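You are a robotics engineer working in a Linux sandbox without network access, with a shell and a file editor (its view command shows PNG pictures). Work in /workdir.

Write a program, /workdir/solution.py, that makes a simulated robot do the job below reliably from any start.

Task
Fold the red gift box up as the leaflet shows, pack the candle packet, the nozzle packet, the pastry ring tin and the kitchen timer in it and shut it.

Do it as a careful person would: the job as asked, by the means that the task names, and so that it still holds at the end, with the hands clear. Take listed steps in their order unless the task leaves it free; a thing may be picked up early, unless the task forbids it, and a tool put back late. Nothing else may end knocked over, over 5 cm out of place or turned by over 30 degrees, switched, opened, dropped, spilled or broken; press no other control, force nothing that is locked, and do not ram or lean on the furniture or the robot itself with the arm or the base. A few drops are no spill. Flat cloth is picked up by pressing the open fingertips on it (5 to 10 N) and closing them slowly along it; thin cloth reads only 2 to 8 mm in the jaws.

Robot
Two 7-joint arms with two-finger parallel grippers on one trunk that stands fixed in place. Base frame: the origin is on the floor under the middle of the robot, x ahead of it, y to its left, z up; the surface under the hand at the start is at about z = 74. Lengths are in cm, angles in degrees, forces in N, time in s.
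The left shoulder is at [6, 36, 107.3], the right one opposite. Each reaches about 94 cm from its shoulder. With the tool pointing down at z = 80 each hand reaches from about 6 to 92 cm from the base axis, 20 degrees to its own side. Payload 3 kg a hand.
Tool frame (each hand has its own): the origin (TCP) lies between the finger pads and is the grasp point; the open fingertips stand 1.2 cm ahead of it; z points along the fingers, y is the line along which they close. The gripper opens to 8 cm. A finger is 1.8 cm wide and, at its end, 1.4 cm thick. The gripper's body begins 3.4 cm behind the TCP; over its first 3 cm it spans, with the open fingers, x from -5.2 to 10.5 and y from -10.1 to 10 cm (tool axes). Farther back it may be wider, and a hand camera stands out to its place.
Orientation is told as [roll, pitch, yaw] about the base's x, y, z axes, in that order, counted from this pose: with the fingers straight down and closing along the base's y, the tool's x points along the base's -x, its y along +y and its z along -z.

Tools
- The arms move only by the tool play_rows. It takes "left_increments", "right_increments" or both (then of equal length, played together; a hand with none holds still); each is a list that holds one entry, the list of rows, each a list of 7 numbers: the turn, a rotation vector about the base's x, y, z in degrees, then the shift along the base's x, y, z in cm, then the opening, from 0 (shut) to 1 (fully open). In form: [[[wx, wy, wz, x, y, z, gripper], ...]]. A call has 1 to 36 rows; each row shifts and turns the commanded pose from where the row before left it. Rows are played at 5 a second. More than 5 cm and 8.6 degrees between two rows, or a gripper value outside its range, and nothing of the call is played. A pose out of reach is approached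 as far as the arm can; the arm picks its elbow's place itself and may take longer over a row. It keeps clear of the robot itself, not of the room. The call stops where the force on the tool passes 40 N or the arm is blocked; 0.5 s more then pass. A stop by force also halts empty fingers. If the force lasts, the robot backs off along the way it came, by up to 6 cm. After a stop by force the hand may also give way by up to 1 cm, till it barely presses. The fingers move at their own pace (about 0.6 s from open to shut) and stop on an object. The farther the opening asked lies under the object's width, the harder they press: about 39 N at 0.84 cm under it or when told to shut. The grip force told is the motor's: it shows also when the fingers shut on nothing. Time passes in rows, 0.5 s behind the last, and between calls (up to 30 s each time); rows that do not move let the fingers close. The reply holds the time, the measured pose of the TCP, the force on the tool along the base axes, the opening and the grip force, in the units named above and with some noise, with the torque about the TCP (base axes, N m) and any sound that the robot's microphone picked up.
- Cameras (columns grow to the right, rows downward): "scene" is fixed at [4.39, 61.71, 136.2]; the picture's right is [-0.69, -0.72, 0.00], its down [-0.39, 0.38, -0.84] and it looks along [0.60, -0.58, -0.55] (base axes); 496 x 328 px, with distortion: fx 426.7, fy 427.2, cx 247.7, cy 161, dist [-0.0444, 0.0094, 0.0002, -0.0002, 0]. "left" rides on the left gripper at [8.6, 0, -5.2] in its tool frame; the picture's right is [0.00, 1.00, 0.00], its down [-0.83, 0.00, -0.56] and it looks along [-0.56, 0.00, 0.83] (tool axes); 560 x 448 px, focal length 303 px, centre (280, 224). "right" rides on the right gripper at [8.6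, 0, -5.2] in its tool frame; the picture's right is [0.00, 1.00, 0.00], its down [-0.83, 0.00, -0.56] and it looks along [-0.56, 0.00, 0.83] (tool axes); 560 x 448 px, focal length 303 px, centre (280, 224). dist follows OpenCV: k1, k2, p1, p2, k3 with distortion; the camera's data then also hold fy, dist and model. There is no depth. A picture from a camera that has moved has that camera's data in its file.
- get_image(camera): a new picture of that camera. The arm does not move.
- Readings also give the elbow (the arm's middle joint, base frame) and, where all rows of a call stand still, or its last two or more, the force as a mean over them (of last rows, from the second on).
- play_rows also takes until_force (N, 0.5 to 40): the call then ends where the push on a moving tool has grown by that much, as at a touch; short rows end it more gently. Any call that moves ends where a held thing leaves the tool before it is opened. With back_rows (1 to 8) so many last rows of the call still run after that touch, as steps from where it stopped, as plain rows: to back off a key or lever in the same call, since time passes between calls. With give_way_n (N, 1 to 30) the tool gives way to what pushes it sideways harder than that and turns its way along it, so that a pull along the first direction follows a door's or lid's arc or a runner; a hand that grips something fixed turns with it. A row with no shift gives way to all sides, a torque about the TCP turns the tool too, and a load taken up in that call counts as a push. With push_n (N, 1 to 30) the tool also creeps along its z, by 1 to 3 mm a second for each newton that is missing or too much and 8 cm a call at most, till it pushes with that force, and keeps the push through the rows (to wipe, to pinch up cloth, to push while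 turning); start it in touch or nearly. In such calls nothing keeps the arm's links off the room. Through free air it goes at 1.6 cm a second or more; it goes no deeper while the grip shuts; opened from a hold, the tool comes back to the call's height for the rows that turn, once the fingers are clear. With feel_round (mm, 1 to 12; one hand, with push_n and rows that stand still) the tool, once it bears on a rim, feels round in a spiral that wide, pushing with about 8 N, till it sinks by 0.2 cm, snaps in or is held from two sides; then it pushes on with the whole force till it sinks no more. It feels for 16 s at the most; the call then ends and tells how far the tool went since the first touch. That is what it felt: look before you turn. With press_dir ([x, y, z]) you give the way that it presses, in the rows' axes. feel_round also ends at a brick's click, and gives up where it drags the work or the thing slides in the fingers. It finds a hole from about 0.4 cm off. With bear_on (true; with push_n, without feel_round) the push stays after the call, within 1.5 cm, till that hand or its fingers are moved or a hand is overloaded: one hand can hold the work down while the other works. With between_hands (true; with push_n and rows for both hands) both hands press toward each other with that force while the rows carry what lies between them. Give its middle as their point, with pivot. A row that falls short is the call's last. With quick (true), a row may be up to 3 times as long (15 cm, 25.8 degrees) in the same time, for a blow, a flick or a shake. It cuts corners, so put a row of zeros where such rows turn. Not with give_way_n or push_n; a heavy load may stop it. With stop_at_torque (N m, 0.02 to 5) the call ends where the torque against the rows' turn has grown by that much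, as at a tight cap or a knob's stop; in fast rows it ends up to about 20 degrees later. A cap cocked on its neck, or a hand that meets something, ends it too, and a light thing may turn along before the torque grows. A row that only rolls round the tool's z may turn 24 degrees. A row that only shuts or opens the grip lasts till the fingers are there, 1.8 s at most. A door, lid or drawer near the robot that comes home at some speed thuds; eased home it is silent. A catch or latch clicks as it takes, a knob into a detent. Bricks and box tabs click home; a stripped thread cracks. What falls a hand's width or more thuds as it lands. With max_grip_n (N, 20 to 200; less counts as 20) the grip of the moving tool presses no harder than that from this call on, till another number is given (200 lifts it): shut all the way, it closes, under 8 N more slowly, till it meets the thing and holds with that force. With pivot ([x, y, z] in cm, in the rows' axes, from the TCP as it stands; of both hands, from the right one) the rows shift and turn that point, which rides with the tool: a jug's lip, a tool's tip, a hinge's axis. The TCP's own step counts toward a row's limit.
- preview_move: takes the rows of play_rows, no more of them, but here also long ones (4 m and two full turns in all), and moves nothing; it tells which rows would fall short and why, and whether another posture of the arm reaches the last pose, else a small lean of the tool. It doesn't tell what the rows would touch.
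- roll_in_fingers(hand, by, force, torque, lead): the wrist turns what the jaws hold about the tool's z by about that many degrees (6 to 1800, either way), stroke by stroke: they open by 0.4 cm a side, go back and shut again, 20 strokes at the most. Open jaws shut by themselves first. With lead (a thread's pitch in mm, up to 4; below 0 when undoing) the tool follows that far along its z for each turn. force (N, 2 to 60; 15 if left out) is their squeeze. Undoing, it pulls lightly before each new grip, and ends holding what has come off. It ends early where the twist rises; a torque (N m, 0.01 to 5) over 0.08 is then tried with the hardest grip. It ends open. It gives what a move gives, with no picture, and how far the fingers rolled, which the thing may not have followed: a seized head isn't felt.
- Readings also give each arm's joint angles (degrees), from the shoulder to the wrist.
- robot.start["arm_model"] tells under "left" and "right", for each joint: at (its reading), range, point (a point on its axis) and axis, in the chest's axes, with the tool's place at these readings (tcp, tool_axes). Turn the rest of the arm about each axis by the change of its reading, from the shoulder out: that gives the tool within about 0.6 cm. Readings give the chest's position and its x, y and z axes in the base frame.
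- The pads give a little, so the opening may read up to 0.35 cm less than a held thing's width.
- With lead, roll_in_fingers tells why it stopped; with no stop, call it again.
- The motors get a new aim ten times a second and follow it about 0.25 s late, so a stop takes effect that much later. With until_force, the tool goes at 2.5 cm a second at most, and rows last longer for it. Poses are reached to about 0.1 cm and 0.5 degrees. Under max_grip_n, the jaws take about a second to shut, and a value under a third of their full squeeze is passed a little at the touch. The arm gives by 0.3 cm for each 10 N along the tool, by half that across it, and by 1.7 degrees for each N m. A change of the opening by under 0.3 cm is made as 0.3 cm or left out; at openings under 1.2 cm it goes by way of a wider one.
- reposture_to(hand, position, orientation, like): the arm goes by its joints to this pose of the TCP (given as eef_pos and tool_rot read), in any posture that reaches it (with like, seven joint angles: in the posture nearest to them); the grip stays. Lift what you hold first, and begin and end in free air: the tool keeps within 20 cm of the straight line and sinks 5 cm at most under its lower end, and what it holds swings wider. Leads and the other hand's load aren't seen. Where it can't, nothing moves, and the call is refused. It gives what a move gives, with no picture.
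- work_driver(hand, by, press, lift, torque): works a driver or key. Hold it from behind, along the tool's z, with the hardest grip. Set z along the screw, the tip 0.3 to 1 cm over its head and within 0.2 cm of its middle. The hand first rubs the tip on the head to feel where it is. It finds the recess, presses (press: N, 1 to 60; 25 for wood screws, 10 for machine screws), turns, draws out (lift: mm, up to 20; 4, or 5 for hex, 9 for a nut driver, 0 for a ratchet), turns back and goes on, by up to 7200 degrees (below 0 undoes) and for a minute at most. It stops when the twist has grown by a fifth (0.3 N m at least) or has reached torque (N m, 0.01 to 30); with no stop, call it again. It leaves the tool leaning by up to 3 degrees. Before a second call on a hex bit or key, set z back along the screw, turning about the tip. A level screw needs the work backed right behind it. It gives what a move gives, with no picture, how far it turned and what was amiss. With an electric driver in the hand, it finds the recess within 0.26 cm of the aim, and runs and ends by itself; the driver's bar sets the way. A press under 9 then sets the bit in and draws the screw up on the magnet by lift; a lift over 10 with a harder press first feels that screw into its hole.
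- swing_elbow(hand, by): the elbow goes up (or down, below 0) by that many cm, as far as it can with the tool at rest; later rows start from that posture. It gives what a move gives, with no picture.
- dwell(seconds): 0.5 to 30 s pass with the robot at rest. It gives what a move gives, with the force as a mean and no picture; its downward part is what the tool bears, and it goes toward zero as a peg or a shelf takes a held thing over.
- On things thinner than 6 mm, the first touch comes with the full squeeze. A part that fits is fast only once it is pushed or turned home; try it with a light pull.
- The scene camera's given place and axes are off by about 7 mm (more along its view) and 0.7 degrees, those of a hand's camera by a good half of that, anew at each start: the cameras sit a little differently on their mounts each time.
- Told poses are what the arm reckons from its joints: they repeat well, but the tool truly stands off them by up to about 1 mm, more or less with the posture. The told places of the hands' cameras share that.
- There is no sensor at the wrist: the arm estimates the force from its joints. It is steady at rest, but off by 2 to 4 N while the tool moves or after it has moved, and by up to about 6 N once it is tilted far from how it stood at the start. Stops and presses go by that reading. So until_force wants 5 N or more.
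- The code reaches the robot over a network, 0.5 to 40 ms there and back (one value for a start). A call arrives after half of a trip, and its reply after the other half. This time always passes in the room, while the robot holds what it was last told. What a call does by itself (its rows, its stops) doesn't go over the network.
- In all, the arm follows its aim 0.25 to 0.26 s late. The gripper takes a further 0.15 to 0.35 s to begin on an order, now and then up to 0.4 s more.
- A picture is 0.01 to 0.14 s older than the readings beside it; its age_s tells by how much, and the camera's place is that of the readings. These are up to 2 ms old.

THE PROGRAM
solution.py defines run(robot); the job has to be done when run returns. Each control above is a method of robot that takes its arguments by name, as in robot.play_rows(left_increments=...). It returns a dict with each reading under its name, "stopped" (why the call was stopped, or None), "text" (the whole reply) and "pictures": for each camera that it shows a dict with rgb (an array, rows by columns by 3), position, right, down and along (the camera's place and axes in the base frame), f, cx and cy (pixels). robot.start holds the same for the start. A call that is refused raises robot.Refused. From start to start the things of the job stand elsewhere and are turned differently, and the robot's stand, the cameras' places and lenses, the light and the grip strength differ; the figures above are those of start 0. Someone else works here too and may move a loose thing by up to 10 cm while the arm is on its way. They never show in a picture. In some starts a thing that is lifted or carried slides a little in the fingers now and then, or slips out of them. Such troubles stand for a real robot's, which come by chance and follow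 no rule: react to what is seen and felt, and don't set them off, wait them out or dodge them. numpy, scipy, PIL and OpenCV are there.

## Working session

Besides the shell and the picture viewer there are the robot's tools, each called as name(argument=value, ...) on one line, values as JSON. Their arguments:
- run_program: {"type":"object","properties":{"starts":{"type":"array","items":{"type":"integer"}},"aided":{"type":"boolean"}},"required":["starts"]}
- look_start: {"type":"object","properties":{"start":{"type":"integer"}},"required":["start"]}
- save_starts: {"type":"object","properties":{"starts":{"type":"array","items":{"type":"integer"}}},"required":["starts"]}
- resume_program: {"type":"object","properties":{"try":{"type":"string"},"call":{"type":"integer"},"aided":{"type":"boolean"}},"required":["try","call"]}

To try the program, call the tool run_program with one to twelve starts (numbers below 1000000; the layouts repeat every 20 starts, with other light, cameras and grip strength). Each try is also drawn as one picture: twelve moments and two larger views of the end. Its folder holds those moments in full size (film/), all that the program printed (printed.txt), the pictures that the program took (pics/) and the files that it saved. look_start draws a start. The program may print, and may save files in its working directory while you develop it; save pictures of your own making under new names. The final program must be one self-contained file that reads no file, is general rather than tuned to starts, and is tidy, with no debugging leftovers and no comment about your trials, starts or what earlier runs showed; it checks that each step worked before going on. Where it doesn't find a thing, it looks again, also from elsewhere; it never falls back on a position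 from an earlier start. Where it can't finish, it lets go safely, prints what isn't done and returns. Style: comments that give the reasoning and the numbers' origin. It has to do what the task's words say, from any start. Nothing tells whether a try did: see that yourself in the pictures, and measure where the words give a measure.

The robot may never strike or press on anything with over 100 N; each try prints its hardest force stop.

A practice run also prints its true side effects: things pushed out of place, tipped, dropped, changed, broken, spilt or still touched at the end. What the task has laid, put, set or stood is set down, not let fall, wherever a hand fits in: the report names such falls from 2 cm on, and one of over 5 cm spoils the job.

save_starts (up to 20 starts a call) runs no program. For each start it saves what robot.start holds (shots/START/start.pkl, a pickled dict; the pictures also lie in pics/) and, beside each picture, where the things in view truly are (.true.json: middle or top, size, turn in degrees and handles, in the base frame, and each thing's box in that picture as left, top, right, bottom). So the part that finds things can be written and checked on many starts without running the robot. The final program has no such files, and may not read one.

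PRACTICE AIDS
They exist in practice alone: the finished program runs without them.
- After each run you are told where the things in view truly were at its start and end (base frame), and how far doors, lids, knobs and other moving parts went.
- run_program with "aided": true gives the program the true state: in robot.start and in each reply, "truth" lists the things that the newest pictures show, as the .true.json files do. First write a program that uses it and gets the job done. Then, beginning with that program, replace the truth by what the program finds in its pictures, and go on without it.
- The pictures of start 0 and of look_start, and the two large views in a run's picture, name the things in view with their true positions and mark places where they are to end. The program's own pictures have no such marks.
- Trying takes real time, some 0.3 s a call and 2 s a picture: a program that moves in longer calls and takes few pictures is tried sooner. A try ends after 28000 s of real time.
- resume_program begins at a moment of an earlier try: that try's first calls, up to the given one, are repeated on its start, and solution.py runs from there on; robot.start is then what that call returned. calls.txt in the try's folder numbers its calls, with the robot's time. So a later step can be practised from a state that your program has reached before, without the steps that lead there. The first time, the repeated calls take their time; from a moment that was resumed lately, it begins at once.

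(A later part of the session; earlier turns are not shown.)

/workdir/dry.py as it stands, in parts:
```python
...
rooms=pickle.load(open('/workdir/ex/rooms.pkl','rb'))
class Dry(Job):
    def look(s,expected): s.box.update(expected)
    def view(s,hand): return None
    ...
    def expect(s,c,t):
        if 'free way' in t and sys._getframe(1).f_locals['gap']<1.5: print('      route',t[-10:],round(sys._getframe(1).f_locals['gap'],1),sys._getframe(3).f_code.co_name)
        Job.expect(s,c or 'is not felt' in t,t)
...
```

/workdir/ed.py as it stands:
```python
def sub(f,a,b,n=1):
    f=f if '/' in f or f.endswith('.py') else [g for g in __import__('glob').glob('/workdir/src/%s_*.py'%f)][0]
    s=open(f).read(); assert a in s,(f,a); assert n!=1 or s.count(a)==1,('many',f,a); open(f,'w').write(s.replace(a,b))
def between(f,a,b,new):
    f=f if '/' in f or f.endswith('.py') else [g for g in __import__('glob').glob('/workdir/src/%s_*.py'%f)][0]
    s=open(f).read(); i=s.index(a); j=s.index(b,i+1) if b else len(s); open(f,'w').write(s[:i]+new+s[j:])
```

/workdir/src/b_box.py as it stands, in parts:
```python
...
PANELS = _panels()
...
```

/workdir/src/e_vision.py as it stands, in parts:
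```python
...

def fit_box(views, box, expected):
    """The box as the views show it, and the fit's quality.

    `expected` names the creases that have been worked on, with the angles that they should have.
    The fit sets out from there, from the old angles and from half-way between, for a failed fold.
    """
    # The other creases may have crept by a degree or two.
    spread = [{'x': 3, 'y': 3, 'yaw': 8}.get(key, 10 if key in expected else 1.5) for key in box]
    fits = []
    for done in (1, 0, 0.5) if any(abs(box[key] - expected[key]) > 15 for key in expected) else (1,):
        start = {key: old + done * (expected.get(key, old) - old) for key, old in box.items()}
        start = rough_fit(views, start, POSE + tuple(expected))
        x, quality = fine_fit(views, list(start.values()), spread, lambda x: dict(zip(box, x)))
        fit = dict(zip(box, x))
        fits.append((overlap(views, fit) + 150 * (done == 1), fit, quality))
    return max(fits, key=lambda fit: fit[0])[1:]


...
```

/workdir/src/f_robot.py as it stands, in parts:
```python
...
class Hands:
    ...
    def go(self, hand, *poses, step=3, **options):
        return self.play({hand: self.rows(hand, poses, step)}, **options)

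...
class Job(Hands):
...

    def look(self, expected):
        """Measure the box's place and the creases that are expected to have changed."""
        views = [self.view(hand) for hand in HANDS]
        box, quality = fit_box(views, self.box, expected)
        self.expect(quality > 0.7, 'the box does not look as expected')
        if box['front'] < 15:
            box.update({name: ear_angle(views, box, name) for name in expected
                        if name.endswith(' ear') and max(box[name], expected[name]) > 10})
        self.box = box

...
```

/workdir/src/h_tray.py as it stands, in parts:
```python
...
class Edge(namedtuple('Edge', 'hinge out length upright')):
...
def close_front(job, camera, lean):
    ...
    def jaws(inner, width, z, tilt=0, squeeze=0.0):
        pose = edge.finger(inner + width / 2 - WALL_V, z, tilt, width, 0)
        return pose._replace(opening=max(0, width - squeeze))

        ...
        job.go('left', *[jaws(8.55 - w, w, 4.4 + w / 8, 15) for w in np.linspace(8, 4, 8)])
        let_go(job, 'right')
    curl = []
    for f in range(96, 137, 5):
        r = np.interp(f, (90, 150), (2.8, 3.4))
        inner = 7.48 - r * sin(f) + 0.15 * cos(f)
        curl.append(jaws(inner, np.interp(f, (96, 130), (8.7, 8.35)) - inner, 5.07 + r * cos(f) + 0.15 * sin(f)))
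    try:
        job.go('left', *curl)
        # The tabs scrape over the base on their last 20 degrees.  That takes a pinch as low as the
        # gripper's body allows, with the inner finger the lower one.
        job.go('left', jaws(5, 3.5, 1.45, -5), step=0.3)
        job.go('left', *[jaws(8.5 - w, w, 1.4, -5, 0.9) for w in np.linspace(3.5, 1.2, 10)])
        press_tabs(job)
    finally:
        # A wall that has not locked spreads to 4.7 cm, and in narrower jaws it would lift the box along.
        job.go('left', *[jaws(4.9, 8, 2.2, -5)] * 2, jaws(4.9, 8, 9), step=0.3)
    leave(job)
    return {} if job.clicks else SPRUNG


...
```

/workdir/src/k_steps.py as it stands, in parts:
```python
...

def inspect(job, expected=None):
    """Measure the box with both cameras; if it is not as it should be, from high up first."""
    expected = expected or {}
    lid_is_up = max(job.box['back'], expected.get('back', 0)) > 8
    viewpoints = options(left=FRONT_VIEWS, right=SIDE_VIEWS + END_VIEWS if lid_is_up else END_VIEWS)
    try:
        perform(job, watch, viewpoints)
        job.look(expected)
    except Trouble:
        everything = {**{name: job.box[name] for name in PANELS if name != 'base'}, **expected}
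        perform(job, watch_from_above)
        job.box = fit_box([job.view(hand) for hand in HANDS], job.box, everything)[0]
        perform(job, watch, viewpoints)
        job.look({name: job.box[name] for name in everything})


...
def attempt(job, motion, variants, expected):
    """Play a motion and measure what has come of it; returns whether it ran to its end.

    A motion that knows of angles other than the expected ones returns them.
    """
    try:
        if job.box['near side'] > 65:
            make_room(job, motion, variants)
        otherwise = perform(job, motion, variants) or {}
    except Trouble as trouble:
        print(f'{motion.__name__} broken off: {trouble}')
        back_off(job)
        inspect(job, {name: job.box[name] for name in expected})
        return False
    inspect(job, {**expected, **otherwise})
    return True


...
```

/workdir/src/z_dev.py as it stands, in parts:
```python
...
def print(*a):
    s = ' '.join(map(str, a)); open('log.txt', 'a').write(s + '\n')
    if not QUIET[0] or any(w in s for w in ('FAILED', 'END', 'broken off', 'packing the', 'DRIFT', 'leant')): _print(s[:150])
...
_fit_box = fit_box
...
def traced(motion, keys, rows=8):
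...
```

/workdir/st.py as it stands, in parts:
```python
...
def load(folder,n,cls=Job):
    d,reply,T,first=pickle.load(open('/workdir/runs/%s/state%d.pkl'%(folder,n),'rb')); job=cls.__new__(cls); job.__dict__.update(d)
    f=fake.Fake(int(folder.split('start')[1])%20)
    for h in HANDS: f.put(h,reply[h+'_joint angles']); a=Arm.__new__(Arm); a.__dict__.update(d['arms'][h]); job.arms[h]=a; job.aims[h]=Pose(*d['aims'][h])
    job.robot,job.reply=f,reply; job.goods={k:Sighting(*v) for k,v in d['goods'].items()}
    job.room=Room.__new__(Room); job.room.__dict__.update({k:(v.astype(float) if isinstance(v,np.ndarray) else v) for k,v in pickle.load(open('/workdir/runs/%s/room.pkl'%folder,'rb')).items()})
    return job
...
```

```bash
cd /workdir && cat > /tmp/e3.py <<'EOF'
from ed import *
V='/workdir/src/e_vision.py'
sub(V,"def fit_box(views, box, expected):","def fit_box(views, box, expected, likely=1):")
sub(V,'''    The fit sets out from there, from the old angles and from half-way between, for a failed fold.
''','''    The fit sets out from there (1), from the old angles (0) and from half-way between, for a failed
    fold.  Where the views can hardly tell these apart, the `likely` one wins.
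''')
sub(V,"for key in expected) else (1,):","for key in expected) else (likely,):")
sub(V,"150 * (done == 1)","150 * (done == likely)")
sub('f',"def look(self, expected):","def look(self, expected, likely=1):")
sub('f',"box, quality = fit_box(views, self.box, expected)\n        self.expect(quality > 0.7","box, quality = fit_box(views, self.box, expected, likely)\n        self.expect(quality > 0.7")
sub('f','''                        if name.endswith(' ear') and max(box[name], expected[name]) > 10})''',
'''                        if name.endswith(' ear') and box[PANELS[name][0]] > 65})''')
sub('k',"def inspect(job, expected=None):","def inspect(job, expected=None, likely=1):")
sub('k',"        job.look(expected)\n","        job.look(expected, likely)\n")
sub('k',"job.box, everything)[0]","job.box, everything, likely)[0]")
sub('k',"        inspect(job, {name: job.box[name] for name in expected})\n","        inspect(job, expected, likely=0)\n")
sub('h','''    try:
        job.go('left', *curl)''','''    with suppress(Trouble):                 # the clicks tell what has come of it
        job.go('left', *curl)''')
sub('h','''    finally:
        # A wall that has not locked spreads to 4.7 cm, and in narrower jaws it would lift the box along.
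        job.go('left', *[jaws(4.9, 8, 2.2, -5)] * 2, jaws(4.9, 8, 9), step=0.3)
''','''    # A wall that has not locked spreads to 4.7 cm, and in narrower jaws it would be lifted along.
    job.go('left', jaws(4.9, 8, 2.2, -5), step=0.15)
    job.go('left', jaws(4.9, 8, 9))
''')
sub('z',"def fit_box(views, box, expected):\n    t0 = time.process_time(); new, q = _fit_box(views, box, expected)","def fit_box(views, box, expected, likely=1):\n    t0 = time.process_time(); new, q = _fit_box(views, box, expected, likely)")
EOF
PYTHONPATH=. python /tmp/e3.py; sed -i 's/def look(s,expected): s.box.update(expected)/def look(s,expected,likely=1): s.box.update(expected)/' dry.py; sed -n '/^def close_front/,$p' src/h_tray.py | tail -42; python -c "
import pickle; print(sorted(pickle.load(open('/workdir/ex/rooms.pkl','rb'))))"; (timeout 570 python dry.py 9 0 2 5 7 > /tmp/dryA.txt 2>&1 & timeout 570 python dry.py 18 11 13 1 3 > /tmp/dryB.txt 2>&1; wait); grep -E "layout|shut_lid|FAILED|cpu" /tmp/dryA.txt /tmp/dryB.txt | cut -c1-150
```

```text
        hold_down(job, 'right', pin)
        job.approach('left', jaws(4.6, 8, 4.2, 15))
        job.go('left', jaws(0.6, 8, 5.4, 15), step=0.4, max_grip_n=200)
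        job.go('left', *[jaws(8.55 - w, w, 4.4 + w / 8, 15) for w in np.linspace(8, 4, 8)])
        let_go(job, 'right')
    curl = []
    for f in range(96, 137, 5):
        r = np.interp(f, (90, 150), (2.8, 3.4))
        inner = 7.48 - r * sin(f) + 0.15 * cos(f)
        curl.append(jaws(inner, np.interp(f, (96, 130), (8.7, 8.35)) - inner, 5.07 + r * cos(f) + 0.15 * sin(f)))
    with suppress(Trouble):                 # the clicks tell what has come of it
        job.go('left', *curl)
        # The tabs scrape over the base on their last 20 degrees.  That takes a pinch as low as the
        # gripper's body allows, with the inner finger the lower one.
        job.go('left', jaws(5, 3.5, 1.45, -5), step=0.3)
        job.go('left', *[jaws(8.5 - w, w, 1.4, -5, 0.9) for w in np.linspace(3.5, 1.2, 10)])
        press_tabs(job)
    # A wall that has not locked spreads to 4.7 cm, and in narrower jaws it would be lifted along.
    job.go('left', jaws(4.9, 8, 2.2, -5), step=0.15)
    job.go('left', jaws(4.9, 8, 9))
    leave(job)
    return {} if job.clicks else SPRUNG


def press_tabs(job):
    """Drive the pinched inner wall down, harder each time, till both tabs have clicked."""
    for force in (26, 31, 35):
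        job.grip('left', 0, max_grip_n=200)
        # A lighter pinch still keeps the tabs over their slots, and friction then drives them in.
        job.grip('left', 0, max_grip_n=20)
        job.sync('left')
        pinched = job.aim('left')
        job.touch('left', shifted(pinched, -2.5 * UP), force)
        # The jaws go on bearing down as they loosen, and the gripper's body presses the wall's top level.
        loose = shifted(job.aim('left')._replace(opening=1.7), -0.6 * UP)
        with suppress(Trouble):
            job.go('left', *[loose._replace(opening=0)] * 3, *[loose] * 3, step=0.25)
        job.sync('left')
        job.touch('left', shifted(job.aim('left'), -1.8 * UP), force - 6)
        job.go('left', at_height(job.aim('left'), pinched.p[2] - 0.15), step=0.5)
        if job.clicks >= 2:
            break
[0, 1, 2, 3, 4, 5, 6, 7, 8, 9, 11, 13, 17, 18]
/tmp/dryA.txt:== layout 9 [ 51.3 -20.3  -4.9] edge 40.0
/tmp/dryA.txt:cpu 20 [0, 0, 0, 0, 0, 0, 0, 0, 0, 0, 0, 1, 2, 1, 2, 1, 1, 1]
/tmp/dryA.txt:== layout 0 [ 69.3 -14.2  -0.2] edge 45.0
/tmp/dryA.txt:cpu 47 [0, 0, 0, 0, 0, 0, 0, 0, 0, 0, 0, 0, 0, 0, 0, 1, 0, 0, 0, 0]
/tmp/dryA.txt:== layout 2 [ 60.6 -11.3 -15. ] edge 40.0
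/tmp/dryA.txt:  shut_lid     n=1 score 1.9 [ 55. -14.   0.] {'lean': 10} 0.4s
/tmp/dryA.txt:  shut_lid     n=116 score 4.0 [ 55. -18. -15.] {'lean': 10} 4.8s
/tmp/dryA.txt:cpu 34 [0, 0, 0, 0, 0, 0, 0, 0, 0, 0, 0, 0, 0, 0, 0, 1, 0, 0, 0, 0, 0]
/tmp/dryA.txt:== layout 5 [ 52.9 -16.   15.1] edge 40.0
/tmp/dryA.txt:  shut_lid     n=1 score 0.0 None None 0.3s
/tmp/dryA.txt:  shut_lid     n=135 score 4.0 [ 58. -22. -15.] {'lean': 10} 4.4s
/tmp/dryA.txt:cpu 34 [0, 0, 0, 0, 0, 0, 0, 0, 0, 0, 0, 0, 0, 0, 0, 0, 0, 0, 0, 0]
/tmp/dryA.txt:== layout 7 [ 51.1 -19.2 -29. ] edge 35.0
/tmp/dryA.txt:cpu 29 [0, 0, 0, 0, 0, 0, 0, 0, 0, 0, 0, 0, 0, 2, 2, 1, 2, 1, 2, 0]
/tmp/dryB.txt:== layout 18 [ 43.3 -17.1  -0.2] edge 30.0
/tmp/dryB.txt:  shut_lid     n=1 score 1.8 [ 51. -22. -15.] {'lean': 10} 0.3s
/tmp/dryB.txt:  shut_lid     n=200 score 4.0 [ 51. -26. -15.] {'lean': 10} 8.1s
/tmp/dryB.txt:cpu 104 [0, 0, 0, 0, 0, 0, 0, 0, 0, 0, 0, 0, 0, 0, 0, 1, 1, 1, 2, 1, 2, 2, 1]
/tmp/dryB.txt:== layout 11 [ 55.  -35.5  10.5] edge 35.0
/tmp/dryB.txt:  shut_lid     n=1 score 0.0 None None 0.3s
/tmp/dryB.txt:  shut_lid     n=97 score 4.0 [ 56. -34. -15.] {'lean': 10} 5.1s
/tmp/dryB.txt:cpu 50 [0, 0, 0, 0, 0, 0, 0, 0, 0, 0, 0, 0, 0, 2, 2, 2, 1, 2, 1, 1, 1, 0, 0]
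/tmp/dryB.txt:== layout 13 [ 58.  -27.4  31.3] edge 45.0
/tmp/dryB.txt:  shut_lid     n=1 score 0.0 None None 0.3s
/tmp/dryB.txt:  shut_lid     n=66 score 4.0 [ 57. -34.   0.] {'lean': 10} 3.9s
/tmp/dryB.txt:cpu 53 [0, 0, 0, 0, 0, 0, 0, 0, 0, 0, 0, 0, 0, 0, 0, 0, 0, 0, 0, 0, 0, 0, 0]
/tmp/dryB.txt:== layout 1 [ 47.2 -21.    0.3] edge 30.0
/tmp/dryB.txt:  shut_lid     n=1 score 2.7 [ 48. -22.   0.] {'lean': 10} 0.3s
/tmp/dryB.txt:  shut_lid     n=159 score 4.0 [ 48. -30. -15.] {'lean': 10} 10.5s
/tmp/dryB.txt:cpu 85 [0, 0, 0, 0, 0, 0, 0, 0, 0, 0, 0, 0, 0, 0, 0, 0, 0, 1, 1, 2, 2, 2, 1, 2, 1, 1]
/tmp/dryB.txt:== layout 3 [ 58.8 -26.4 -28. ] edge 40.0
/tmp/dryB.txt:  shut_lid     n=1 score 0.0 None None 0.3s
/tmp/dryB.txt:  shut_lid     n=131 score 4.0 [ 55. -34. -15.] {'lean': 10} 7.2s
/tmp/dryB.txt:cpu 71 [0, 0, 0, 0, 0, 0, 0, 0, 0, 0, 0, 0, 0, 0, 0, 2, 1, 2, 2, 1, 2, 2, 1]
```

```bash
cd /workdir
cat dev.sh; ls runs/078_start38/solution.py && tail -5 runs/078_start38/solution.py
```

```text
# dev.sh 'RESUME=("060_start9",12); STOP=3'
cat src/[a-k]_*.py src/z_dev.py > solution.py; echo "$1" >> solution.py; python -c "import ast;ast.parse(open('solution.py').read())"
runs/078_start38/solution.py
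COUNT=3
close_front=traced(close_front,("front","top","inner"),36)
lift_side=traced(lift_side,("near side","far side"),36)
stand_side=traced(stand_side,("near side","far side"),36)
shut_lid=traced(shut_lid,("back","lid","flap","near wing","far wing"),36)
```

```bash
cd /workdir && cat > full.sh <<'EOF'
sh dev.sh 'COUNT=4
close_front=traced(close_front,("front","top","inner"),36)
lift_side=traced(lift_side,("near side","far side"),36)
stand_side=traced(stand_side,("near side","far side"),36)
shut_lid=traced(shut_lid,("back","lid","flap","near wing","far wing"),36)'
EOF
sh full.sh
```

```text
(no output)
```

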